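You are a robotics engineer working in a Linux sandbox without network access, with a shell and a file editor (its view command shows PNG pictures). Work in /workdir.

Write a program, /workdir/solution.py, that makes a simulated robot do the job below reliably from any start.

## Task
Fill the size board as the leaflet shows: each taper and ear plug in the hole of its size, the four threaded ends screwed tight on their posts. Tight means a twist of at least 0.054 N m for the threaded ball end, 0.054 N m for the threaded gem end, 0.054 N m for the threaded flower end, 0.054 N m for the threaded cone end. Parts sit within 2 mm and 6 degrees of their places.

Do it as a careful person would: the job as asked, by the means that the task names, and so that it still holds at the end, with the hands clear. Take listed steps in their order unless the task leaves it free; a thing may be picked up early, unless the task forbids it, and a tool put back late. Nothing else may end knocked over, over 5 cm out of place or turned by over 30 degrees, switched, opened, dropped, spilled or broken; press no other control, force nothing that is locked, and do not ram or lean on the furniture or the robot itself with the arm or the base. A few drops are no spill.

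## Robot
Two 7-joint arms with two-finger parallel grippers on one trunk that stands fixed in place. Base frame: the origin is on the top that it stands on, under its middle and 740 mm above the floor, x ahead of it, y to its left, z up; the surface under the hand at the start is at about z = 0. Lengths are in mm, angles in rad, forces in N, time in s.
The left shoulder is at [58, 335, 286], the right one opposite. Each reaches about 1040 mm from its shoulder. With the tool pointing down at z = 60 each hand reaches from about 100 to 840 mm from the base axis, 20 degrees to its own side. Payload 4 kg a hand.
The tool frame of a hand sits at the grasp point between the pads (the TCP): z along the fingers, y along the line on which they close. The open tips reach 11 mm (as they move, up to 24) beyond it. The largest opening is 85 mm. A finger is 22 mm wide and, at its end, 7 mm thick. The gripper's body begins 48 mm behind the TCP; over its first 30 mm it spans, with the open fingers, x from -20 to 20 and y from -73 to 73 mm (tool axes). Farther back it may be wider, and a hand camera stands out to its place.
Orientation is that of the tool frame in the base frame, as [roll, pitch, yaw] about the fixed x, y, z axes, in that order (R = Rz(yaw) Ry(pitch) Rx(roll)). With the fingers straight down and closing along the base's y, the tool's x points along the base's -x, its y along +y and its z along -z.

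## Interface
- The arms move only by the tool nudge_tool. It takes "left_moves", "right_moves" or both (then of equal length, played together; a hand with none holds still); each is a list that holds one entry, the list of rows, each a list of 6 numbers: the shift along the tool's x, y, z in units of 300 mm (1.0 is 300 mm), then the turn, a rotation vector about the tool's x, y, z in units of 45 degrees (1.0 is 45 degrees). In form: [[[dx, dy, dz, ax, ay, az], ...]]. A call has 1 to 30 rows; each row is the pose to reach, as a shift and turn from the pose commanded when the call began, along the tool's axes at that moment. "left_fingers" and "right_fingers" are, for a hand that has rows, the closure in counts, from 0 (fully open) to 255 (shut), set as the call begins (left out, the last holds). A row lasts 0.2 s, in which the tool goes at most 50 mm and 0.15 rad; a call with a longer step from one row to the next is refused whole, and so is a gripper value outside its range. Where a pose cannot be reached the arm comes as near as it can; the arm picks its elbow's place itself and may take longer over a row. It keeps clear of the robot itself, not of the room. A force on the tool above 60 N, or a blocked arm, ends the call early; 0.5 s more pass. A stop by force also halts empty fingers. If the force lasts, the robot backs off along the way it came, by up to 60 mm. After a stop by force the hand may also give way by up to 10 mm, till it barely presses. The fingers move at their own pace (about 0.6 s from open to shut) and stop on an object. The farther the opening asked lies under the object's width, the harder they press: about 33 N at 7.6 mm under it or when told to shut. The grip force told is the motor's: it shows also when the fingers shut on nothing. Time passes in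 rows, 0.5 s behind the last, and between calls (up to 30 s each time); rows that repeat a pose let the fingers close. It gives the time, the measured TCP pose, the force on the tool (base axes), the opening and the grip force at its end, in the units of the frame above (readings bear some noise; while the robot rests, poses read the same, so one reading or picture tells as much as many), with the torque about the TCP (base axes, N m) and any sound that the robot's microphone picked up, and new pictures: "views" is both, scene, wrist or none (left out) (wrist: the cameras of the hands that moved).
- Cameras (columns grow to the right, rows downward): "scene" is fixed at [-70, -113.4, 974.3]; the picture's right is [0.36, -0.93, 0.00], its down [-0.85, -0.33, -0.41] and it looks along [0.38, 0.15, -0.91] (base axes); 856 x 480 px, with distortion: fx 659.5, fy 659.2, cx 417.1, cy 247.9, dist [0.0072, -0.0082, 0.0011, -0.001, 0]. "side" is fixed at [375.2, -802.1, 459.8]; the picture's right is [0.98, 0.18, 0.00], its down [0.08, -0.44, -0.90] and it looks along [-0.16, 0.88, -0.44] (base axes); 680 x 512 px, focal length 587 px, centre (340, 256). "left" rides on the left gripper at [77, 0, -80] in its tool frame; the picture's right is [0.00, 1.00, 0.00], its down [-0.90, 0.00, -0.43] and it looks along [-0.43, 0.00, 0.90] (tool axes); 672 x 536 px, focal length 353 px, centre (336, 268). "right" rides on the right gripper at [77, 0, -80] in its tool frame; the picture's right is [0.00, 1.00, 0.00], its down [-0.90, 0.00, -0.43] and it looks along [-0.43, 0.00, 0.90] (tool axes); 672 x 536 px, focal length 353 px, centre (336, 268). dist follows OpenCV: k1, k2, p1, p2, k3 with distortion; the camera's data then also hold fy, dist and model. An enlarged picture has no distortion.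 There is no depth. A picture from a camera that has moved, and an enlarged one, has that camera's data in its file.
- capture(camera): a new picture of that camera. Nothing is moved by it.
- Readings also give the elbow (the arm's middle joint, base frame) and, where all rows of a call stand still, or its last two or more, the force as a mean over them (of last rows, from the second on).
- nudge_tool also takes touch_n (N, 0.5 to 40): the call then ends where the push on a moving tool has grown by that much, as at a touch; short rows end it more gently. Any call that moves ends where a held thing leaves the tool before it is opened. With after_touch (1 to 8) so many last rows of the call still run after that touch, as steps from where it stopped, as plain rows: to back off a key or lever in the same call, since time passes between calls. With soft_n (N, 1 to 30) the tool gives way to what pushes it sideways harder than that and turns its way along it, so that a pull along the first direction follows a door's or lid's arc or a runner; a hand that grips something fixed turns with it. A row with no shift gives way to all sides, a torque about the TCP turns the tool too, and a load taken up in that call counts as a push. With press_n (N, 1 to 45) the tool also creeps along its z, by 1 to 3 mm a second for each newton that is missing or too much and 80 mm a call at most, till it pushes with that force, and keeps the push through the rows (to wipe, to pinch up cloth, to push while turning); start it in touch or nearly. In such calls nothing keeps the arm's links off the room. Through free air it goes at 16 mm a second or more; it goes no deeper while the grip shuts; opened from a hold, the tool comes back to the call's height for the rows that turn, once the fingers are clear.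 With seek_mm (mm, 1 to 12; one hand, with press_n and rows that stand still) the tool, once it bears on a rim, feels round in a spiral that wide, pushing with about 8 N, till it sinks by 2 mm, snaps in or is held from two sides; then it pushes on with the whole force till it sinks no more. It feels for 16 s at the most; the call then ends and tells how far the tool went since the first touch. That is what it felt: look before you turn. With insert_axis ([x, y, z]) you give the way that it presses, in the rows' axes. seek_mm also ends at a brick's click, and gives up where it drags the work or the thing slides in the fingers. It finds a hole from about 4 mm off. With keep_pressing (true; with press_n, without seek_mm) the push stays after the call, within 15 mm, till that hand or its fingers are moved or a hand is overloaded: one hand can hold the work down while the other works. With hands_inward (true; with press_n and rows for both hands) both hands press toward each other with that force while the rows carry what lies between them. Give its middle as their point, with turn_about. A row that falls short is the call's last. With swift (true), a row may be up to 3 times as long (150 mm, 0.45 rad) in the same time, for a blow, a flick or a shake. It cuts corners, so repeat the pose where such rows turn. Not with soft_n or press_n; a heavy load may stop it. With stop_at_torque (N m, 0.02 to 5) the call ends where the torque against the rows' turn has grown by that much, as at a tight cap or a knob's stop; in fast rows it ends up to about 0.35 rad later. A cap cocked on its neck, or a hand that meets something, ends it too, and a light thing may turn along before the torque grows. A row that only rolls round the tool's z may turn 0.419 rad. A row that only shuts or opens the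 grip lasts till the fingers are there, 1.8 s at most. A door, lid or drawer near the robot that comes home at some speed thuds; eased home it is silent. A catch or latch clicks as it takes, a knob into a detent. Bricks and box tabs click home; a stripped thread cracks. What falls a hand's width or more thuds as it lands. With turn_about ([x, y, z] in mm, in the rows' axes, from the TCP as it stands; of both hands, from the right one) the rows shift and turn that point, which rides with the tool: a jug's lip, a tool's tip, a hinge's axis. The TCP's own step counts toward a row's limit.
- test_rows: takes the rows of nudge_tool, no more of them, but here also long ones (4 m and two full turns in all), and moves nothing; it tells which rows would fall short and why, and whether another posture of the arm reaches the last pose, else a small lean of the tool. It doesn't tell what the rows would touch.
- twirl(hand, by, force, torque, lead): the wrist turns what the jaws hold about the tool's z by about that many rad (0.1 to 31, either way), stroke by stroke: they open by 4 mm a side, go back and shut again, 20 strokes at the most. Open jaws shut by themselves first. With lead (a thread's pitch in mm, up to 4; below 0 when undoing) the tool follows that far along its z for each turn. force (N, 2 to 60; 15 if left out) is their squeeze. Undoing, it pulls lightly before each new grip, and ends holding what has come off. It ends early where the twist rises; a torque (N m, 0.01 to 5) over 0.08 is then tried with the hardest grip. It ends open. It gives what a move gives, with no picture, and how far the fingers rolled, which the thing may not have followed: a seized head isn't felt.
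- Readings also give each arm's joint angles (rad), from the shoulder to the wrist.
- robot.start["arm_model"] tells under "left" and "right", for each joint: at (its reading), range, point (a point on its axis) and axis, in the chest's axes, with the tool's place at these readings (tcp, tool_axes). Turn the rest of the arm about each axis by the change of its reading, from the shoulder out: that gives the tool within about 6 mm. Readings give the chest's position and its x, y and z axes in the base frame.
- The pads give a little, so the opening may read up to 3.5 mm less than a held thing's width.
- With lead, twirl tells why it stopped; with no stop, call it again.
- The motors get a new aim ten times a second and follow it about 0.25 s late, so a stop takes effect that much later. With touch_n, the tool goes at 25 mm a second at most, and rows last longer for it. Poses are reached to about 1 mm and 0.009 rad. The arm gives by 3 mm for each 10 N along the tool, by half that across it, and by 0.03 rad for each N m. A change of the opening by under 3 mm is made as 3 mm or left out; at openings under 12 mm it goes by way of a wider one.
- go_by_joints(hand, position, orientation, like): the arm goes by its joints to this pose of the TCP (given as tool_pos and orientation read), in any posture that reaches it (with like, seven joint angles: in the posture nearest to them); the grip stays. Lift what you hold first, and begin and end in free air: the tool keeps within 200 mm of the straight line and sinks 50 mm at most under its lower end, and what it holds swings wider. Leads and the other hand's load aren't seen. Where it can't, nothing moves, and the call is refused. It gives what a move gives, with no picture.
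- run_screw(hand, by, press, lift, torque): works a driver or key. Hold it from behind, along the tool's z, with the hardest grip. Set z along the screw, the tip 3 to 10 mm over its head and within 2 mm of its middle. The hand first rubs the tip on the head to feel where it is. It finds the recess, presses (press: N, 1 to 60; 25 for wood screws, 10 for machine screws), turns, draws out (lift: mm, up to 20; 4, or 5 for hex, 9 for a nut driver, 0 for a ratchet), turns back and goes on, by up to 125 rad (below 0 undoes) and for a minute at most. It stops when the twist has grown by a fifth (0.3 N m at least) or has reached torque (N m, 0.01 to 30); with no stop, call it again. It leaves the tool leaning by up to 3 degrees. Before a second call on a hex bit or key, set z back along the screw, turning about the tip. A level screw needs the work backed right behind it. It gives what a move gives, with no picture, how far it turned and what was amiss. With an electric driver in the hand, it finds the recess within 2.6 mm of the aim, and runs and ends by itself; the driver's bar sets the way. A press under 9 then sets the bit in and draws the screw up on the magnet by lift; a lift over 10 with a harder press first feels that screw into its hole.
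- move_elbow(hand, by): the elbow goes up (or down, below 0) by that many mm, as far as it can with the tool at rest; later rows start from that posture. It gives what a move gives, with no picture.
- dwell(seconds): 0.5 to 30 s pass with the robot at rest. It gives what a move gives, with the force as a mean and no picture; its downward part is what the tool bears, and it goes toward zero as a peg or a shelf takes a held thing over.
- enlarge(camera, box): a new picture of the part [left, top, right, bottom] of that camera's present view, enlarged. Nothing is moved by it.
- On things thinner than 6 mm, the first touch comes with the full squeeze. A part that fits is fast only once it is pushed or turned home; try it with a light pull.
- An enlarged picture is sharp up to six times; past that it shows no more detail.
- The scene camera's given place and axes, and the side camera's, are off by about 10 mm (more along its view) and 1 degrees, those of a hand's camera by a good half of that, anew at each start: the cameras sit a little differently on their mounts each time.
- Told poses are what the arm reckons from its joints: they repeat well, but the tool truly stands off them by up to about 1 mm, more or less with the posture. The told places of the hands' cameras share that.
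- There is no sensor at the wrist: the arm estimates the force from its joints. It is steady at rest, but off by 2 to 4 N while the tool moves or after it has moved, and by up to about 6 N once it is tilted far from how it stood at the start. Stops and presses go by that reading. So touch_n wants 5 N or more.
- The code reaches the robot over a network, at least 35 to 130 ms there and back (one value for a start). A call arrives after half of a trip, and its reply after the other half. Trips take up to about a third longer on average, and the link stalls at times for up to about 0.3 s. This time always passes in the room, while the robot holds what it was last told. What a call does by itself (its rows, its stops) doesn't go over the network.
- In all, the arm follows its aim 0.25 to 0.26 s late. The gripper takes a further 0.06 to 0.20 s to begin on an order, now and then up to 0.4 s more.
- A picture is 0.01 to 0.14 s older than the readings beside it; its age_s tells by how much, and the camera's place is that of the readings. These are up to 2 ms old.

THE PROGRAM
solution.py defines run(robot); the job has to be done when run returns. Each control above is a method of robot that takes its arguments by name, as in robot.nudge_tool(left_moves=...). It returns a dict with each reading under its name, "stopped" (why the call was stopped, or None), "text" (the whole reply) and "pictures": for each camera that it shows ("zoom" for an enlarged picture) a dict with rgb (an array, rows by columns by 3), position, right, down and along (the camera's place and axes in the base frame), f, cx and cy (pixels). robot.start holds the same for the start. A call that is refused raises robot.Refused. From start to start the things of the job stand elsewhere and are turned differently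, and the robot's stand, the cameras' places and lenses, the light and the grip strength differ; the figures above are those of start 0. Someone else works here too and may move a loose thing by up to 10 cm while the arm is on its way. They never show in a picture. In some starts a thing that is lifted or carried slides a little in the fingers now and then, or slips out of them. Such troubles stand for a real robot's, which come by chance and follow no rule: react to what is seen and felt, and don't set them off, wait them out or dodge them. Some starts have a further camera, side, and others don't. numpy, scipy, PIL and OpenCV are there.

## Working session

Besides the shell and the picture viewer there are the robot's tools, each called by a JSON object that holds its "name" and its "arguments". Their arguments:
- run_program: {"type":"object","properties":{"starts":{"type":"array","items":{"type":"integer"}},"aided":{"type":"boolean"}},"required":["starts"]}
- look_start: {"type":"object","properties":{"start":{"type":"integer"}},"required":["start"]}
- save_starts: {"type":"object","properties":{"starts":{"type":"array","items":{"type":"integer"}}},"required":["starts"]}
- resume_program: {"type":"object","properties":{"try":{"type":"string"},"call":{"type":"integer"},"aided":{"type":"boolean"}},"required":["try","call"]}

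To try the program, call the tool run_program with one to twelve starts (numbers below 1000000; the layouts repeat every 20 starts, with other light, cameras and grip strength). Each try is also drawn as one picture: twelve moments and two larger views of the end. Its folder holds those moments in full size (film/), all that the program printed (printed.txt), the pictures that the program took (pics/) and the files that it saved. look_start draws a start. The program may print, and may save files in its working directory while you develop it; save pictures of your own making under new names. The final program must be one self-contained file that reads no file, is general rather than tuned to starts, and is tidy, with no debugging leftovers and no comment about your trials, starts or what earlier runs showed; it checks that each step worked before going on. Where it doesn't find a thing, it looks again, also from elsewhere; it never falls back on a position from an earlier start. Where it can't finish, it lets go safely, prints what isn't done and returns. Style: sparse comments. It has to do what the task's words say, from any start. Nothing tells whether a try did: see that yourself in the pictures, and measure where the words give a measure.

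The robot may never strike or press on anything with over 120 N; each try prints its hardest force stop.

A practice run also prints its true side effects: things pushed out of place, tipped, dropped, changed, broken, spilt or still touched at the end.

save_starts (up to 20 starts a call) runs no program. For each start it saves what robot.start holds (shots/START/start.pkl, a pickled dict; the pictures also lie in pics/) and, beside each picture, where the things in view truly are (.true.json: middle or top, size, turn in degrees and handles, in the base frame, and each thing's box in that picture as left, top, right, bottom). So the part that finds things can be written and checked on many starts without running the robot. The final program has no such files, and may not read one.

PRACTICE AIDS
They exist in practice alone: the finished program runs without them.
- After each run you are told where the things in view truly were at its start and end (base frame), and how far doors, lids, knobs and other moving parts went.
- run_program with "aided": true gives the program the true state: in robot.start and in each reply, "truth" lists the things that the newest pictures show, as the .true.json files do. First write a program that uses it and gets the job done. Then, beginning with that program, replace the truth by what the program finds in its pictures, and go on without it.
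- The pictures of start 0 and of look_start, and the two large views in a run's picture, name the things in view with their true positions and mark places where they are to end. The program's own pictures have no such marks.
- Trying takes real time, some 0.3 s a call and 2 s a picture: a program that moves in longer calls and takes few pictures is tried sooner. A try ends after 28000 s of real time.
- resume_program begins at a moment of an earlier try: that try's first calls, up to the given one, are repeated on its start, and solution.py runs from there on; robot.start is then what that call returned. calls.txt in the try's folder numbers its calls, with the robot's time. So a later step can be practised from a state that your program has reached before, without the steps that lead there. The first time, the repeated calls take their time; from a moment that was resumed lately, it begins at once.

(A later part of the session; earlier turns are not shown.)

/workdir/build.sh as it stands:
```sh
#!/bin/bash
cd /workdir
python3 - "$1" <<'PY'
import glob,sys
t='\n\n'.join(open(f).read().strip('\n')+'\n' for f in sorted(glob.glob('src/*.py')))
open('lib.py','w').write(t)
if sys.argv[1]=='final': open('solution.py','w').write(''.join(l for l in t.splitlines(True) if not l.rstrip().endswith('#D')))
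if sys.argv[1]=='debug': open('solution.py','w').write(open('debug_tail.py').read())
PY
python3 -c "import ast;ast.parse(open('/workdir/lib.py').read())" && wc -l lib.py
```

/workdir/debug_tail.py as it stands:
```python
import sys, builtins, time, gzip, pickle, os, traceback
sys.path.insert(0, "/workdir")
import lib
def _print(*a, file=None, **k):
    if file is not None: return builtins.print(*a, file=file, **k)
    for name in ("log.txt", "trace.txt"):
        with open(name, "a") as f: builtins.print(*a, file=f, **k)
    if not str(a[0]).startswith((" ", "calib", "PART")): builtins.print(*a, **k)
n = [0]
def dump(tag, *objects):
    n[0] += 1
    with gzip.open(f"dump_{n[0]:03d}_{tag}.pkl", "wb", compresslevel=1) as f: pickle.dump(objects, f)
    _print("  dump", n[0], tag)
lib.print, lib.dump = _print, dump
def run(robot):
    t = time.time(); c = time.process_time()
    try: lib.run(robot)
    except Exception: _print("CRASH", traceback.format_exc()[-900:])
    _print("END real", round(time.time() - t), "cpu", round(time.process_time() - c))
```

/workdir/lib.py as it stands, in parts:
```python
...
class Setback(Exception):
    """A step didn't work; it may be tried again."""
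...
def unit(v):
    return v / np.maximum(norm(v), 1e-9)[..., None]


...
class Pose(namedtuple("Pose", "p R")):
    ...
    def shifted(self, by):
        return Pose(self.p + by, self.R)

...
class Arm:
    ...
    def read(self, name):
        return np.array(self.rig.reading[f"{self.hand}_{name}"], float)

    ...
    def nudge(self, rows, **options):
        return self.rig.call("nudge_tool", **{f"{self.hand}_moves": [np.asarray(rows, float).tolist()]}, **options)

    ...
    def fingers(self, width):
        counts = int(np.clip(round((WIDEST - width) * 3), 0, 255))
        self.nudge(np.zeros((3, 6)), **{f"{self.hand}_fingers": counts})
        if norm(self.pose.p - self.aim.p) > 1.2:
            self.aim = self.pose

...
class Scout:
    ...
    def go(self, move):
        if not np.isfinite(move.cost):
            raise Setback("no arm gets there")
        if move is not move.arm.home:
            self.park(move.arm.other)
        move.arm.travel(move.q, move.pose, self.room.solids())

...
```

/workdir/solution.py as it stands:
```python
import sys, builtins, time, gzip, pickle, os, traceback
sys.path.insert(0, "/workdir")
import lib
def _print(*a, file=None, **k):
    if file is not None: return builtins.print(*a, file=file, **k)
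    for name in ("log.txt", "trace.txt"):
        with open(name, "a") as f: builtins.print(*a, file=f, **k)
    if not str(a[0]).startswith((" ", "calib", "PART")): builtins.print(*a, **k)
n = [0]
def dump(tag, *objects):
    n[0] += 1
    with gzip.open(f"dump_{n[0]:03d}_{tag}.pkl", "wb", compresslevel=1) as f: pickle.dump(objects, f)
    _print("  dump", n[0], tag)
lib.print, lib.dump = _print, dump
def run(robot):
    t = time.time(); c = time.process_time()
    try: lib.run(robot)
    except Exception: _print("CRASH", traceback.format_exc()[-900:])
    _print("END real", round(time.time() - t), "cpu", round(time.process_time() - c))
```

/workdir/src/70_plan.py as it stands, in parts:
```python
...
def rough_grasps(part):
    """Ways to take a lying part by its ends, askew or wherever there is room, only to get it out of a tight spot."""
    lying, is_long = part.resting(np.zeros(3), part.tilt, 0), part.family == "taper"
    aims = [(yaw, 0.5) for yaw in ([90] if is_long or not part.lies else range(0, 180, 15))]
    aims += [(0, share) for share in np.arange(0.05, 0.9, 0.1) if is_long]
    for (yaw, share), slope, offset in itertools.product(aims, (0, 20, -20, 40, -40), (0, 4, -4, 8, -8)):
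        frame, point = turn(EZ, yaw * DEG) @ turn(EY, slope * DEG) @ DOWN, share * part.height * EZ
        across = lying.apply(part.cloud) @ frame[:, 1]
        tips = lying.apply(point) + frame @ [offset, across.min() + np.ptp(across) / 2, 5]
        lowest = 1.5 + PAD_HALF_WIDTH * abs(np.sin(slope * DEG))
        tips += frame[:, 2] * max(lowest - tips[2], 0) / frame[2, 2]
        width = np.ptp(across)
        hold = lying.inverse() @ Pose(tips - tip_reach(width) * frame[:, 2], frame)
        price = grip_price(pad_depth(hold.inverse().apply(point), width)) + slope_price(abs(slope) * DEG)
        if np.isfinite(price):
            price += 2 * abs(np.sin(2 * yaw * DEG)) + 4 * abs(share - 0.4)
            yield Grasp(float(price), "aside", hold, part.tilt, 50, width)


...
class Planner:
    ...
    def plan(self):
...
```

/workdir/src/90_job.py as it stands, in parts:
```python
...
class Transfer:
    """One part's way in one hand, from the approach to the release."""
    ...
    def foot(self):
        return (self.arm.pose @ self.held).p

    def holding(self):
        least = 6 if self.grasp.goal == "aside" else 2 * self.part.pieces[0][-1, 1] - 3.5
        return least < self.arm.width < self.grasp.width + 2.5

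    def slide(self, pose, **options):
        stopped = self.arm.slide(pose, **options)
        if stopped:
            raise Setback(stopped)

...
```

View /workdir/tmp/o.png

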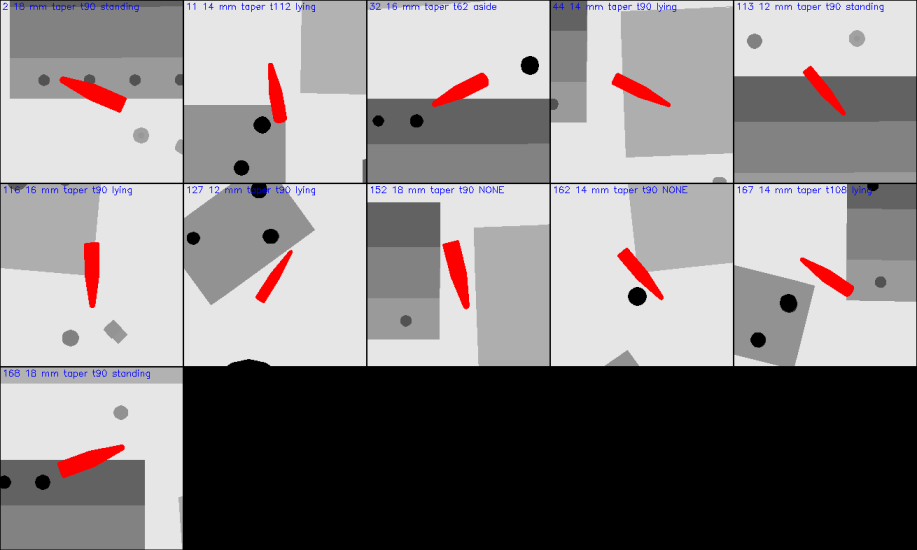

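```bash
cd /workdir; python3 - <<'E'
def sub(f,a,b,n=1):
    t=open(f).read(); assert t.count(a)>=1,(f,a); open(f,'w').write(t.replace(a,b) if n==0 else t.replace(a,b,n))
f='src/70_plan.py'
sub(f,"        width = np.ptp(across)\n","        width = 2 * np.interp(max(point[2] - 15, 1), *part.profile.T) if is_long and yaw == 0 else np.ptp(across)\n")
sub('src/90_job.py','least = 6 if self.grasp.goal == "aside"','least = 4 if self.grasp.goal == "aside"')
E
cat >> debug_tail.py <<'E'

if os.path.exists("/workdir/DROP"):
    import numpy as np
    _insert, _dropped, _rng = lib.Transfer.insert, set(), [None]
    _lift = lib.Transfer.lift
    def lift(self):
        self.origin = self.foot.copy(); _lift(self)
    def insert(self):
        if _rng[0] is None: _rng[0] = np.random.default_rng(int(abs(self.origin[0] * 1000)))
        rng, arm = _rng[0], self.arm
        if self.part.name in _dropped or rng.random() > float(open("/workdir/DROP").read()): return _insert(self)
        _dropped.add(self.part.name)
        if rng.random() < 0.7: self.scout.go(self.plan.put)
        else: arm.slide(arm.aim.shifted(max(100 - self.foot[2], 0) * lib.EZ))
        way = lib.unit(rng.normal(0, 1, 3) * [1, 1, 0])
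        arm.slide(arm.aim.shifted(-way * rng.uniform(0, 40) + 10 * lib.EZ))
        _print("DROP", self.part.name, self.foot.round())
        shift = arm.aim.R.T @ way * 45 / 300
        arm.nudge([np.r_[shift * k / 3, 0, 0, 0] for k in (1, 2, 3)], **{arm.hand + "_fingers": 90}); arm.aim = arm.pose
        arm.fingers(0)
        raise lib.Setback("dropped for practice")
    lib.Transfer.insert, lib.Transfer.lift = insert, lift
E
echo 0.7 > DROP; ./build.sh debug; cd tmp; (timeout 280 python3 sim.py rand 0 70 > s1.txt 2>&1 &  timeout 280 python3 sim.py rand 100 170 > s2.txt 2>&1; wait); cat s1.txt s2.txt | cut -c1-200
```

```text
1916 lib.py
11 L 1 14 mm taper [454. 128.  15.] b [150. 207.] 112 10 l:lying(8) r:standing(8)[z274] r:board(2) True
13 L 13 threaded flower end [-33. 232.   7.] b [-338.  163.] 0 0 r:board(4)[try11] True
26 L 13 14 mm ear plug [-27. 266.  10.] b [-332.  197.] 180 -104 l:lying(8)[try21] r:standing(8) r:board(3) True
39 L 14 16 mm ear plug [338.   1.  38.] b [33. 31.] 180 110 l:lying(9) l:standing(7)[try12] r:board(5) True
44 L 7 14 mm taper [ 213. -103.   16.] b [ -42. -173.] 90 -116 r:lying(7) r:standing(8)[z278] r:board(2) True
45 L 14 18 mm ear plug [ 303. -132.   30.] b [  -2. -102.] 180 -99 r:lying(9) r:standing(7)[z339] r:board(4) True
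61 L 4 12 mm ear plug [ 344. -176.   38.] b [ 39. -96.] 0 0 r:board(4)[try02] True
63 L 5 16 mm ear plug [ 560. -212.   10.] b [ 256. -282.] 0 0 r:standing(6)[try10][z277] r:board(3) True
n 70 bad 0
111 L 5 16 mm taper [389. -65.   8.] b [  85. -135.] 90 71 r:standing(9) r:board(2)[try20] True
136 L 14 14 mm taper [-6. 78.  7.] b [-311.  108.] 90 134 l:standing(10)[try12] r:board(4) True
143 L 14 12 mm ear plug [290. 243.  26.] b [-16. 273.] 180 162 l:lying(8) l:standing(8)[try12] r:board(5)[z375] True
149 L 3 14 mm taper [ 309. -155.   18.] b [   4. -125.] 120 -94 l:lying(8) r:standing(9) r:board(2)[try20] True
150 L 5 12 mm taper [403. 142.   6.] b [98. 72.] 90 120 r:standing(15)[try01] r:board(2) True
152 L 7 18 mm taper [250. -63.   9.] b [  -5. -133.] 90 -166 !no grasp gets  False
156 L 14 14 mm taper [ 313. -209.   16.] b [   8. -179.] 90 26 r:standing(7)[z277] r:board(2) True
162 L 5 14 mm taper [409. 297.   7.] b [104. 227.] 90 -140 !no grasp gets  False
n 70 bad 2
```

{"name": "run_program", "arguments": {"starts": [4,5,6,7]}}

```text
start 4: the program ran to its end; ended at 5252 s after 2173 calls; force stops 0; side effects: none; picture: runs/015_start4/film.png
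truly, at the start (base frame, mm): stretching taper middle [220.0, 150.0, 37.0], turned -80.0 degrees; stone ear plug middle [242.0, -478.0, 10.0], turned -53.0 degrees; stretching taper middle [263.0, 181.0, 38.0], turned -80.0 degrees; stone ear plug middle [381.0, -361.0, 10.0], turned -97.0 degrees; stretching taper middle [228.0, 106.0, 40.0], turned -80.0 degrees; stone ear plug middle [116.0, -149.0, 10.0], turned -56.0 degrees; stretching taper middle [279.0, 92.0, 41.0], turned -80.0 degrees; stone ear plug middle [63.0, -137.0, 10.0], turned 55.0 degrees; stretching taper middle [190.0, 2.0, 39.0], turned 10.0 degrees; stone ear plug middle [275.0, -254.0, 19.0], turned -103.0 degrees; threaded ball end middle [388.0, -258.0, 7.0], turned 1.0 degrees; threaded gem end middle [433.0, -166.0, 8.0], turned 102.0 degrees; threaded flower end middle [422.0, -319.0, 7.0], turned -1.0 degrees; threaded cone end middle [318.0, -474.0, 6.0], turned -95.0 degrees; pompom keyring middle [649.0, -500.0, 309.0], turned -89.0 degrees; pompom keyring middle [649.0, -410.0, 309.0], turned -94.0 degrees
truly, at the end (base frame, mm): stretching taper middle [355.0, 3.0, 47.0], turned -41.0 degrees; stone ear plug middle [309.0, 4.0, 24.0], turned -177.0 degrees; stretching taper middle [355.0, -38.0, 48.0], turned -119.0 degrees; stone ear plug middle [309.0, -38.0, 24.0], turned 77.0 degrees; stretching taper middle [356.0, -80.0, 50.0], turned 175.0 degrees; stone ear plug middle [309.0, -80.0, 24.0], turned 129.0 degrees; stretching taper middle [356.0, -122.0, 51.0], turned 70.0 degrees; stone ear plug middle [309.0, -122.0, 24.0], turned 84.0 degrees; stretching taper middle [356.0, -164.0, 53.0], turned -136.0 degrees; stone ear plug middle [309.0, -164.0, 24.0],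 turned -16.0 degrees; threaded ball end middle [250.0, -6.0, 37.0], turned -24.0 degrees; threaded gem end middle [250.0, -56.0, 34.0], turned 142.0 degrees; threaded flower end middle [249.0, -105.0, 33.0], turned 65.0 degrees; threaded cone end middle [250.0, -156.0, 37.0], turned -70.0 degrees; pompom keyring middle [649.0, -500.0, 309.0], turned -89.0 degrees; suede tassel middle [649.0, 430.0, 305.0], turned -96.0 degrees
DROP 12 mm taper [203. 150. 110.]
SETBACK dropped for practice
DROP 14 mm taper [256. 157. 110.]
SETBACK dropped for practice
SETBACK it was elsewhere
DROP 16 mm taper [ 368. -108.  111.]
SETBACK dropped for practice
DROP 18 mm taper [346. -90. 110.]
SETBACK dropped for practice
SETBACK it was elsewhere
SETBACK the 18 mm taper doesn't sit right
DROP 20 mm taper [208. -30. 110.]
SETBACK dropped for practice
SETBACK it was elsewhere
SETBACK stopped (right hand): the held thing left the tool; the commanded pose is now the measured one
DROP 12 mm ear plug [ 456. -488.  109.]
SETBACK dropped for practice
SETBACK it was elsewhere
DROP 14 mm ear plug [294. -40. 110.]
SETBACK dropped for practice
DROP 16 mm ear plug [ 126. -132.  110.]
SETBACK dropped for practice
SETBACK it was elsewhere
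DROP 18 mm ear plug [ 320. -157.  110.]
SETBACK dropped for practice
DROP 20 mm ear plug [ 340. -154.  110.]
SETBACK dropped for practice
DROP threaded ball end [280.  -8. 110.]
SETBACK dropped for practice
SETBACK stopped (right hand): the held thing left the tool; the commanded pose is now the measured one
DROP threaded gem end [267. -87. 110.]
SETBACK dropped for practice
SETBACK it was elsewhere
SETBACK the threaded cone end doesn't sit right
SETBACK it isn't found
SETBACK it was elsewhere
SETBACK it isn't found
SETBACK the 20 mm taper doesn't sit right
SETBACK it was elsewhere
END real 2265 cpu 257

start 5: the program ran to its end; ended at 4718 s after 2063 calls; force stops 0; side effects: none; picture: runs/015_start5/film.png
truly, at the start (base frame, mm): stretching taper middle [216.0, 345.0, 37.0], turned -53.0 degrees; stone ear plug middle [105.0, -22.0, 10.0], turned 92.0 degrees; stretching taper middle [241.0, 391.0, 38.0], turned -53.0 degrees; stone ear plug middle [410.0, -297.0, 10.0], turned 18.0 degrees; stretching taper middle [243.0, 309.0, 40.0], turned -53.0 degrees; stone ear plug middle [175.0, 55.0, 10.0], turned 33.0 degrees; stretching taper middle [295.0, 319.0, 41.0], turned -53.0 degrees; stone ear plug middle [421.0, -244.0, 10.0], turned -5.0 degrees; stretching taper middle [386.0, 303.0, 39.0], turned 70.0 degrees; stone ear plug middle [119.0, 71.0, 10.0], turned 137.0 degrees; threaded ball end middle [141.0, -127.0, 7.0], turned 33.0 degrees; threaded gem end middle [349.0, -251.0, 17.0], turned -132.0 degrees; threaded flower end middle [274.0, -360.0, 7.0], turned 55.0 degrees; threaded cone end middle [254.0, -113.0, 16.0], turned 4.0 degrees; suede tassel middle [649.0, 400.0, 305.0], turned -86.0 degrees; pompom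 keyring middle [649.0, -260.0, 309.0], turned -94.0 degrees
truly, at the end (base frame, mm): stretching taper middle [356.0, 154.0, 47.0], turned 172.0 degrees; stone ear plug middle [310.0, 154.0, 24.0], turned -42.0 degrees; stretching taper middle [356.0, 112.0, 48.0], turned -57.0 degrees; stone ear plug middle [310.0, 112.0, 24.0], turned -62.0 degrees; stretching taper middle [356.0, 70.0, 50.0], turned -124.0 degrees; stone ear plug middle [310.0, 70.0, 24.0], turned -25.0 degrees; stretching taper middle [356.0, 28.0, 51.0], turned -63.0 degrees; stone ear plug middle [309.0, 28.0, 24.0], turned -94.0 degrees; stretching taper middle [356.0, -14.0, 53.0], turned -53.0 degrees; stone ear plug middle [309.0, -14.0, 24.0], turned -56.0 degrees; threaded ball end middle [250.0, 145.0, 37.0], turned -86.0 degrees; threaded gem end middle [250.0, 95.0, 34.0], turned -80.0 degrees; threaded flower end middle [251.0, 45.0, 33.0], turned -67.0 degrees; threaded cone end middle [250.0, -5.0, 37.0], turned -81.0 degrees; pompom keyring middle [649.0, -440.0, 309.0], turned -84.0 degrees; suede tassel middle [649.0, 490.0, 305.0], turned -91.0 degrees
DROP 12 mm taper [223. 365. 107.]
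SETBACK dropped for practice
DROP 14 mm taper [350. 107. 111.]
SETBACK dropped for practice
SETBACK the arm fell short
SETBACK the arm fell short
DROP 20 mm taper [368. 291. 110.]
SETBACK dropped for practice
DROP 14 mm ear plug [302. 108. 110.]
SETBACK dropped for practice
DROP 16 mm ear plug [308.  85. 110.]
SETBACK dropped for practice
SETBACK it was elsewhere
SETBACK the 16 mm ear plug isn't where it was
SETBACK it was elsewhere
DROP 18 mm ear plug [ 404. -237.  110.]
SETBACK dropped for practice
SETBACK it was elsewhere
REFUSED it found no way there; nothing moved
SETBACK stopped (right hand): the held thing left the tool; the commanded pose is now the measured one
SETBACK it was elsewhere
SETBACK stopped (right hand): the held thing left the tool; the commanded pose is now the measured one
SETBACK it was elsewhere
DROP threaded flower end [259.  73. 110.]
SETBACK dropped for practice
SETBACK it was elsewhere
SETBACK the 20 mm taper doesn't sit right
SETBACK the 20 mm taper doesn't sit right
END real 2052 cpu 221

start 6: the program ran to its end; ended at 5526 s after 2305 calls; force stops 0; side effects: none; picture: runs/015_start6/film.png
truly, at the start (base frame, mm): stretching taper middle [251.0, 157.0, 37.0], turned -107.0 degrees; stone ear plug middle [119.0, -266.0, 10.0], turned 158.0 degrees; stretching taper middle [303.0, 164.0, 38.0], turned -107.0 degrees; stone ear plug middle [124.0, -200.0, 10.0], turned 103.0 degrees; stretching taper middle [237.0, 114.0, 40.0], turned -107.0 degrees; stone ear plug middle [30.0, -412.0, 10.0], turned 2.0 degrees; stretching taper middle [276.0, 78.0, 41.0], turned -107.0 degrees; stone ear plug middle [416.0, -465.0, 10.0], turned -69.0 degrees; stretching taper middle [175.0, 32.0, 39.0], turned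 2.0 degrees; stone ear plug middle [389.0, 51.0, 10.0], turned 110.0 degrees; threaded ball end middle [307.0, -475.0, 7.0], turned 57.0 degrees; threaded gem end middle [181.0, -375.0, 8.0], turned -58.0 degrees; threaded flower end middle [503.0, -397.0, 7.0], turned 180.0 degrees; threaded cone end middle [109.0, -497.0, 6.0], turned -56.0 degrees; suede tassel middle [649.0, 200.0, 305.0], turned -86.0 degrees; suede tassel middle [649.0, 290.0, 305.0], turned -91.0 degrees
truly, at the end (base frame, mm): stretching taper middle [458.0, -72.0, 6.0], turned 173.0 degrees; stone ear plug middle [309.0, -45.0, 24.0], turned -66.0 degrees; stretching taper middle [355.0, -87.0, 48.0], turned -118.0 degrees; stone ear plug middle [309.0, -87.0, 24.0], turned -164.0 degrees; stretching taper middle [355.0, -130.0, 50.0], turned -150.0 degrees; stone ear plug middle [308.0, -129.0, 24.0], turned 161.0 degrees; stretching taper middle [355.0, -171.0, 51.0], turned -151.0 degrees; stone ear plug middle [308.0, -171.0, 24.0], turned -16.0 degrees; stretching taper middle [355.0, -213.0, 53.0], turned 41.0 degrees; stone ear plug middle [307.0, -213.0, 24.0], turned -57.0 degrees; threaded ball end middle [250.0, -53.0, 37.0], turned 164.0 degrees; threaded gem end middle [250.0, -103.0, 34.0], turned 64.0 degrees; threaded flower end middle [250.0, -153.0, 33.0], turned -96.0 degrees; threaded cone end middle [249.0, -203.0, 37.0], turned -107.0 degrees; pompom keyring middle [649.0, -460.0, 309.0], turned -94.0 degrees; pompom keyring middle [649.0, -550.0, 309.0], turned -89.0 degrees
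DROP 12 mm taper [353. -55. 110.]
SETBACK dropped for practice
SETBACK it was elsewhere
SETBACK no grasp gets at the 12 mm taper
SETBACK no grasp gets at the 12 mm taper
SETBACK no grasp gets at the 12 mm taper
SETBACK no grasp gets at the 12 mm taper
SETBACK no grasp gets at the 12 mm taper
DROP 14 mm taper [347. -88. 110.]
SETBACK dropped for practice
DROP 20 mm taper [ 339. -205.  110.]
SETBACK dropped for practice
SETBACK stopped (left hand): the held thing left the tool; the commanded pose is now the measured one
DROP 14 mm ear plug [313. -52. 110.]
SETBACK dropped for practice
SETBACK it was elsewhere
SETBACK stopped in row 4 (left hand): the held thing left the tool; the commanded pose is now the measured one
DROP 18 mm ear plug [ 321. -201.  109.]
SETBACK dropped for practice
SETBACK it was elsewhere
SETBACK the 20 mm ear plug isn't where it was
SETBACK it was elsewhere
DROP 20 mm ear plug [ 320. -249.  110.]
SETBACK dropped for practice
SETBACK it was elsewhere
SETBACK stopped (left hand): the held thing left the tool; the commanded pose is now the measured one
SETBACK it was elsewhere
DROP threaded ball end [ 413. -467.  110.]
SETBACK dropped for practice
SETBACK it was elsewhere
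SETBACK no grasp gets at the threaded ball end
SETBACK no grasp gets at the threaded ball end
SETBACK no grasp gets at the threaded ball end
SETBACK no grasp gets at the threaded ball end
SETBACK no grasp gets at the threaded ball end
DROP threaded gem end [ 254. -115.  109.]
SETBACK dropped for practice
SETBACK it was elsewhere
SETBACK no grasp gets at the 12 mm taper
SETBACK no grasp gets at the 12 mm taper
SETBACK no grasp gets at the 12 mm taper
SETBACK no grasp gets at the 12 mm taper
SETBACK no grasp gets at the 12 mm taper
SETBACK the 20 mm taper doesn't sit right
SETBACK the threaded ball end isn't where it was
SETBACK no grasp gets at the 12 mm taper
SETBACK no grasp gets at the 12 mm taper
SETBACK no grasp gets at the 12 mm taper
SETBACK no grasp gets at the 12 mm taper
SETBACK no grasp gets at the 12 mm taper
Not done: the 12 mm taper (no grasp gets at the 12 mm taper).
Not done: the 20 mm taper (not seen at its place).
END real 2421 cpu 338

start 7: the program ran to its end; ended at 8991 s after 4393 calls; force stops 0; side effects: none; picture: runs/015_start7/film.png
truly, at the start (base frame, mm): stretching taper middle [201.0, 367.0, 37.0], turned -112.0 degrees; stone ear plug middle [80.0, -35.0, 10.0], turned -165.0 degrees; stretching taper middle [254.0, 370.0, 38.0], turned -112.0 degrees; stone ear plug middle [361.0, -230.0, 10.0], turned -105.0 degrees; stretching taper middle [184.0, 325.0, 40.0], turned -112.0 degrees; stone ear plug middle [166.0, -278.0, 10.0], turned 65.0 degrees; stretching taper middle [220.0, 286.0, 41.0], turned -112.0 degrees; stone ear plug middle [222.0, -292.0, 10.0], turned -145.0 degrees; stretching taper middle [322.0, 307.0, 39.0], turned -23.0 degrees; stone ear plug middle [390.0, -171.0, 10.0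], turned -110.0 degrees; threaded ball end middle [299.0, -219.0, 16.0], turned 13.0 degrees; threaded gem end middle [115.0, 70.0, 8.0], turned -29.0 degrees; threaded flower end middle [34.0, -97.0, 7.0], turned 0.0 degrees; threaded cone end middle [108.0, -187.0, 6.0], turned -174.0 degrees; suede tassel middle [599.0, 400.0, 305.0], turned -86.0 degrees; suede tassel middle [599.0, 490.0, 305.0], turned -91.0 degrees
truly, at the end (base frame, mm): stretching taper middle [307.0, 155.0, 47.0], turned 167.0 degrees; stone ear plug middle [260.0, 156.0, 24.0], turned -86.0 degrees; stretching taper middle [307.0, 113.0, 48.0], turned -148.0 degrees; stone ear plug middle [260.0, 114.0, 24.0], turned -106.0 degrees; stretching taper middle [306.0, 71.0, 50.0], turned -157.0 degrees; stone ear plug middle [259.0, 72.0, 24.0], turned -108.0 degrees; stretching taper middle [306.0, 29.0, 51.0], turned -127.0 degrees; stone ear plug middle [259.0, 30.0, 24.0], turned 36.0 degrees; stretching taper middle [305.0, -13.0, 53.0], turned -64.0 degrees; stone ear plug middle [259.0, -13.0, 24.0], turned 75.0 degrees; threaded ball end middle [201.0, 147.0, 37.0], turned -174.0 degrees; threaded gem end middle [200.0, 97.0, 34.0], turned -56.0 degrees; threaded flower end middle [199.0, 47.0, 33.0], turned 127.0 degrees; threaded cone end middle [392.0, -287.0, 5.0], turned 14.0 degrees; pompom keyring middle [599.0, -440.0, 309.0], turned -84.0 degrees; suede tassel middle [599.0, 490.0, 305.0], turned -91.0 degrees
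SETBACK the arm fell short
DROP 14 mm taper [333. 132. 110.]
SETBACK dropped for practice
SETBACK it was elsewhere
DROP 18 mm taper [240. 293. 110.]
SETBACK dropped for practice
SETBACK it isn't found
SETBACK it was elsewhere
DROP 20 mm taper [279.   6. 110.]
SETBACK dropped for practice
SETBACK it was elsewhere
SETBACK the 20 mm taper doesn't sit right
SETBACK the 20 mm taper doesn't sit right
SETBACK the 20 mm taper doesn't sit right
DROP 12 mm ear plug [396. 448. 110.]
SETBACK dropped for practice
SETBACK it was elsewhere
DROP 14 mm ear plug [278. 108. 110.]
SETBACK dropped for practice
SETBACK the 14 mm ear plug isn't where it was
DROP 16 mm ear plug [261.  79. 110.]
SETBACK dropped for practice
SETBACK it was elsewhere
DROP 18 mm ear plug [ 232. -308.  109.]
SETBACK dropped for practice
SETBACK it was elsewhere
DROP threaded ball end [ 430. -272.  111.]
SETBACK dropped for practice
SETBACK it was elsewhere
DROP threaded gem end [165.  89. 110.]
SETBACK dropped for practice
SETBACK it was elsewhere
DROP threaded flower end [223.  14. 110.]
SETBACK dropped for practice
SETBACK it was elsewhere
REFUSED it found no way there; nothing moved
REFUSED it found no way there; nothing moved
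SETBACK the fingers didn't get hold of the threaded cone end
SETBACK stopped in row 2 (right hand): the held thing left the tool; the commanded pose is now the measured one
DROP threaded cone end [ 417. -253.  110.]
SETBACK dropped for practice
SETBACK it was elsewhere
SETBACK the 20 mm taper slid in the fingers
SETBACK stopped in row 4 (right hand): the held thing left the tool; the commanded pose is now the measured one
SETBACK the 20 mm taper doesn't sit right
SETBACK the 20 mm taper doesn't sit right
Not done: the 20 mm taper (not seen at its place).
Not done: the threaded cone end (it doesn't come to stand).
END real 3985 cpu 489
```

```bash
cd /workdir
for s in 4 5 6 7; do echo == $s; grep "check 20 mm taper\|check 18 mm taper\|check threaded cone" runs/015_start$s/trace.txt | tr '\n' ';' | sed 's/  check //g; s/threaded //g' | cut -c1-900; echo; done; awk '/PART threaded cone/{f=1} f' runs/015_start7/trace.txt | grep "seen\|plan\|SETB\|down" | cut -c1-100 | head -70
```

```text
== 4
18 mm taper 0.87 [ 1.4  2.5 -0. ];18 mm taper 0.83 [ 0.3 -1.7 -0. ];20 mm taper 0.81 [ 1.2 -1.5 -0. ];cone end 0.43 [-1.5 -2.3  0. ];18 mm taper 0.55 [-5.8  1.4 -0. ];20 mm taper 0.78 [-4.2  1.9 -0. ];18 mm taper 0.84 [-3.  -0.2 -0. ];20 mm taper 0.83 [-3.1  0.5 -0. ];18 mm taper 0.68 [-0.1  1.1 -0. ];20 mm taper 0.84 [-2.8  3.5 -0. ];20 mm taper 0.83 [ 2.1  2.3 -0. ];20 mm taper 0.81 [ 0.7  2.9 -0. ];20 mm taper 0.79 [ 0.1 -2.  -0. ];cone end 0.46 [-1.7  1.5  0. ];18 mm taper 0.83 [-0.7 -1.5 -0. ];20 mm taper 0.77 [-1.4 -1.  -0. ];cone end 0.35 [ 0.7 -0.3  0. ];cone end 0.34 [ 0.4 -0.1 -0. ];cone end 0.47 [-0.1  1.  -0. ];

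== 5
18 mm taper 0.85 [ 0.4 -1.4 -0. ];20 mm taper 0.81 [ 1.5 -1.4 -0. ];cone end 0.42 [-1.7  0.1  0. ];18 mm taper 0.61 [-5.5  1.1 -0. ];20 mm taper 0.82 [-3.1  1.4 -0. ];cone end 0.36 [-1.7  1.8  0. ];18 mm taper 0.86 [-2.8 -0.  -0. ];20 mm taper 0.83 [-3.   0.6 -0. ];cone end 0.35 [-0.5  0.1  0. ];18 mm taper 0.57 [-1.7  0.4 -0. ];20 mm taper 0.23 [-6.1  5.7  0. ];cone end 0.39 [-1.4  2.4  0. ];20 mm taper 0.81 [ 2.   2.1 -0. ];cone end 0.57 [0.3 0.2 0. ];20 mm taper 0.78 [ 0.5 -3.3 -0. ];20 mm taper 0.81 [ 0.5  3.1 -0. ];20 mm taper 0.75 [-1.1  1.  -0. ];18 mm taper 0.61 [-5.6  1.1 -0. ];20 mm taper 0.83 [-3.5  1.3 -0. ];cone end 0.37 [-1.7  1.6  0. ];18 mm taper 0.87 [-2.6 -0.7 -0. ];20 mm taper 0.8 [-3.6 -0.2 -0. ];cone end 0.34 [ 0.  0. -0.];18 mm taper 0.57 [-1.6  0.4 -0. ];20 mm taper 0.24 [-5.8  5.1  0. ];cone end 0.41 [-1.3  2.3  0. ];20 mm taper 0.81 [ 1.5  2.  -0. ];cone end 0.6 

== 6
18 mm taper 0.85 [ 0.3 -0.9 -0. ];20 mm taper 0.77 [-1.   1.6 -0. ];cone end 0.42 [-1.2  0.5  0. ];18 mm taper 0.68 [-1.4 -1.2 -0. ];20 mm taper 0.47 [-4.5 -1.  -0. ];cone end 0.39 [-0.1 -0.  -0. ];20 mm taper 0.82 [-3.2  0.1 -0. ];20 mm taper 0.71 [-2.7  3.1 -0. ];20 mm taper 0.82 [ 1.7  1.9 -0. ];20 mm taper 0.82 [ 0.8  2.6 -0. ];20 mm taper 0.8 [ 0.3 -2.3 -0. ];18 mm taper 0.67 [-0.7 -1.1 -0. ];20 mm taper 0.55 [-3.6 -1.2 -0. ];cone end 0.4 [-0.1  0.1 -0. ];20 mm taper 0.82 [-2.9 -0.2 -0. ];20 mm taper 0.54 [-0.5 -0.6  0. ];18 mm taper 0.63 [-5.5  1.2 -0. ];20 mm taper 0.85 [-3.1  1.4 -0. ];cone end 0.42 [-2.   1.8  0. ];18 mm taper 0.88 [-3.  -0.1 -0. ];20 mm taper 0.83 [-3.   0.6 -0. ];cone end 0.37 [-0.   0.2  0. ];18 mm taper 0.81 [-2.6  1.1 -0. ];20 mm taper 0.28 [-4.1  3.6  0. ];cone end 0.37 [-1.3  2.6  0. ];18 mm taper 0.85 [ 1.   0.3 -0. ];20 mm taper 0.81 [ 1.8  1.8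 -0. ];co

== 7
18 mm taper 0.87 [-0.2  1.4 -0. ];20 mm taper 0.79 [ 0.1 -3.1 -0. ];20 mm taper 0.82 [ 1.  3. -0.];20 mm taper 0.78 [-0.5 -3.4 -0. ];20 mm taper 0.81 [ 1.6 -1.5 -0. ];18 mm taper 0.86 [-2.8  1.1 -0. ];20 mm taper 0.82 [-2.9  1.3 -0. ];18 mm taper 0.87 [-2.5 -0.5 -0. ];20 mm taper 0.8 [-3.1 -0.2 -0. ];18 mm taper 0.86 [-2.6  1.8 -0. ];20 mm taper 0.49 [-2.9  1.7 -0. ];18 mm taper 0.83 [ 1.7  1.3 -0. ];20 mm taper 0.83 [ 2.  2. -0.];20 mm taper 0.78 [ 0.3 -2.3 -0. ];18 mm taper 0.87 [-2.9  1.  -0. ];20 mm taper 0.81 [-2.7  1.2 -0. ];18 mm taper 0.87 [-2.4 -0.5 -0. ];20 mm taper 0.8 [-3.  -0.1 -0. ];20 mm taper 0.59 [-3.9  2.9 -0. ];20 mm taper 0.83 [ 2.1  2.2 -0. ];20 mm taper 0.77 [-1.4 -3.1 -0. ];20 mm taper 0.8 [ 1.7  2.7 -0. ];20 mm taper 0.81 [ 1.4 -1.4 -0. ];18 mm taper 0.86 [-2.7  0.9 -0. ];20 mm taper 0.83 [-2.9  1.1 -0. ];18 mm taper 0.86 [-2.3 -0.5 -0. ];20 mm taper 0.8 [-3.1 -0.

  seen 0.64 [ 110.  -191.8    5.7] 114 0
  plan left lying angle 119 pitch 89 open 28 cost 28.0 [ 400. -206.   58.]
SETBACK the fingers didn't get hold of the threaded cone end
  seen 0.85 [ 109.2 -190.4    7.2] 89 0
  plan right standing angle 39 pitch 20 open 28 cost 20.1 [ 400. -200.   58.]
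SETBACK stopped in row 2 (right hand): the held thing left the tool; the commanded pose is now the m
  seen 0.78 [ 125.7 -202.4    7.2] 89 0
  plan left standing angle 69 pitch 20 open 28 cost 28.7 [ 424. -259.   56.]
  down [ 0.2 -0.2  0.5] [3.7 4.2 2.8]
  seen 0.94 [ 428.9 -268.3   10.8] 0 0
  plan right board angle 0 pitch 0 open 28 cost 2.1 [199.  -2. 126.]
SETBACK dropped for practice
SETBACK it was elsewhere
  seen 0.75 [ 408.4 -272.4    5.7] 114 0
  plan right lying angle 104 pitch 89 open 28 cost 25.4 [ 430. -333.   58.]
  down [-0.5  0.2  0.7] [1.4 0.9 3.2]
  seen 0.83 [ 431.5 -345.     5.7] 114 0
  plan right lying angle 89 pitch 89 open 28 cost 24.8 [ 430. -271.   57.]
  down [ 0.4  0.2 -0.6] [0.6 0.4 2.5]
  seen 0.67 [ 426.  -259.     5.7] 113 0
  plan right lying angle 93 pitch 89 open 28 cost 24.9 [ 400. -210.   57.]
  down [ 0.6 -0.3 -0.4] [-0.5  0.1  1.7]
  seen 0.78 [ 388.2 -201.4    5.6] 115 0
  plan right lying angle 95 pitch 89 open 28 cost 25.3 [ 400. -301.   57.]
  down [0.4 0.2 0.7] [0.7 1.3 0.9]
  seen 0.81 [ 393.2 -286.4    5.6] 114 0
  plan right lying angle 94 pitch 89 open 28 cost 24.9 [ 401. -210.   57.]
  down [-0.1  0.   0.5] [0.7 0.9 1.9]
  seen 0.79 [ 387.7 -202.9    5.6] 115 0
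  plan right lying angle 95 pitch 89 open 28 cost 25.2 [ 400. -301.   57.]
  down [ 0.6 -0.3  0.8] [1.3 0.8 1.6]
  seen 0.82 [ 392.9 -287.4    5.6] 114 0
  plan right lying angle 94 pitch 89 open 28 cost 24.9 [ 401. -210.   57.]
  down [ 0.4  0.1 -1. ] [-0.3 -0.3  3. ]
  seen 0.78 [ 389.4 -202.7    5.6] 115 0
  plan right lying angle 95 pitch 89 open 28 cost 25.2 [ 400. -301.   57.]
  down [0.4 0.1 0.4] [0.3 1.8 1.7]
  seen 0.81 [ 393.  -287.5    5.6] 114 0
  plan right lying angle 94 pitch 89 open 28 cost 24.9 [ 401. -210.   57.]
  down [ 0.7 -0.1  0.9] [0.7 1.  2.9]
  seen 0.78 [ 387.6 -202.6    5.6] 115 0
  plan right lying angle 95 pitch 89 open 28 cost 25.2 [ 400. -301.   57.]
  down [0.6 0.2 0.9] [0.4 0.6 1.5]
  seen 0.82 [ 393.  -287.2    5.6] 114 0
  plan right lying angle 94 pitch 89 open 28 cost 25.0 [ 401. -210.   57.]
  down [0.3 0.4 1. ] [2.1 0.5 1.7]
  seen 0.77 [ 387.3 -202.     5.6] 115 0
  plan right lying angle 95 pitch 89 open 28 cost 25.2 [ 400. -301.   57.]
  down [0.3 0.4 1. ] [ 1.6 -0.7  1.1]
  seen 0.81 [ 392.4 -286.4    5.6] 114 0
  plan right lying angle 94 pitch 89 open 28 cost 25.0 [ 401. -210.   57.]
  down [0.  0.2 0.4] [1.6 1.6 1.4]
  seen 0.78 [ 387.6 -201.9    5.6] 115 0
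  plan right lying angle 95 pitch 89 open 28 cost 25.2 [ 400. -301.   57.]
  down [ 0.2 -0.6  0.3] [1.3 1.1 1.5]
  seen 0.82 [ 393.9 -286.8    5.6] 114 0
  plan right lying angle 94 pitch 89 open 28 cost 25.0 [ 401. -210.   57.]
  down [0.5 0.2 1.1] [0.7 1.2 1.4]
  seen 0.83 [306.7 -12.9  51.2] 1 28.0
  plan left standing angle 0 pitch 0 open 34 cost 16.8 [372. -86.  77.]
  down [ 0.  -0.9 -1.5] [2.3 1.9 3.3]
  seen 0.82 [368.9 -91.1  38.5] 0 0
  plan right board angle 0 pitch 0 open 34 cost 1.6 [306. -13. 145.]
  down [0.4 0.  4.7] [1.  0.1 2.6]
SETBACK the 20 mm taper slid in the fingers
  seen 0.84 [129.5 150.5  38.2] 0 0
  plan right board angle 0 pitch 0 open 34 cost 2.7 [306. -12. 145.]
  seen 0.78 [ 387.1 -202.     5.7] 115 0
  plan right lying angle 95 pitch 89 open 28 cost 25.2 [ 400. -301.   57.]
  down [0.5 0.3 0.6] [0.2 1.1 0.6]
```

```bash
cd /workdir && ls && wc -l src/*.py && cat build.sh
```

```text
DROP
__pycache__
all_truth.txt
bak
build.sh
data.py
debug_tail.py
devlib.py
kin.py
lib.py
mont.py
ortho.py
pics
runs
shots
solution.py
src
start0
tmp
  119 src/10_base.py
  327 src/20_arm.py
  105 src/30_parts.py
  149 src/40_view.py
   97 src/50_board.py
  188 src/55_room.py
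  253 src/60_find.py
  212 src/70_plan.py
  147 src/80_scout.py
  301 src/90_job.py
 1898 total
#!/bin/bash
cd /workdir
python3 - "$1" <<'PY'
import glob,sys
t='\n\n'.join(open(f).read().strip('\n')+'\n' for f in sorted(glob.glob('src/*.py')))
open('lib.py','w').write(t)
if sys.argv[1]=='final': open('solution.py','w').write(''.join(l for l in t.splitlines(True) if not l.rstrip().endswith('#D')))
if sys.argv[1]=='debug': open('solution.py','w').write(open('debug_tail.py').read())
PY
python3 -c "import ast;ast.parse(open('/workdir/lib.py').read())" && wc -l lib.py
```

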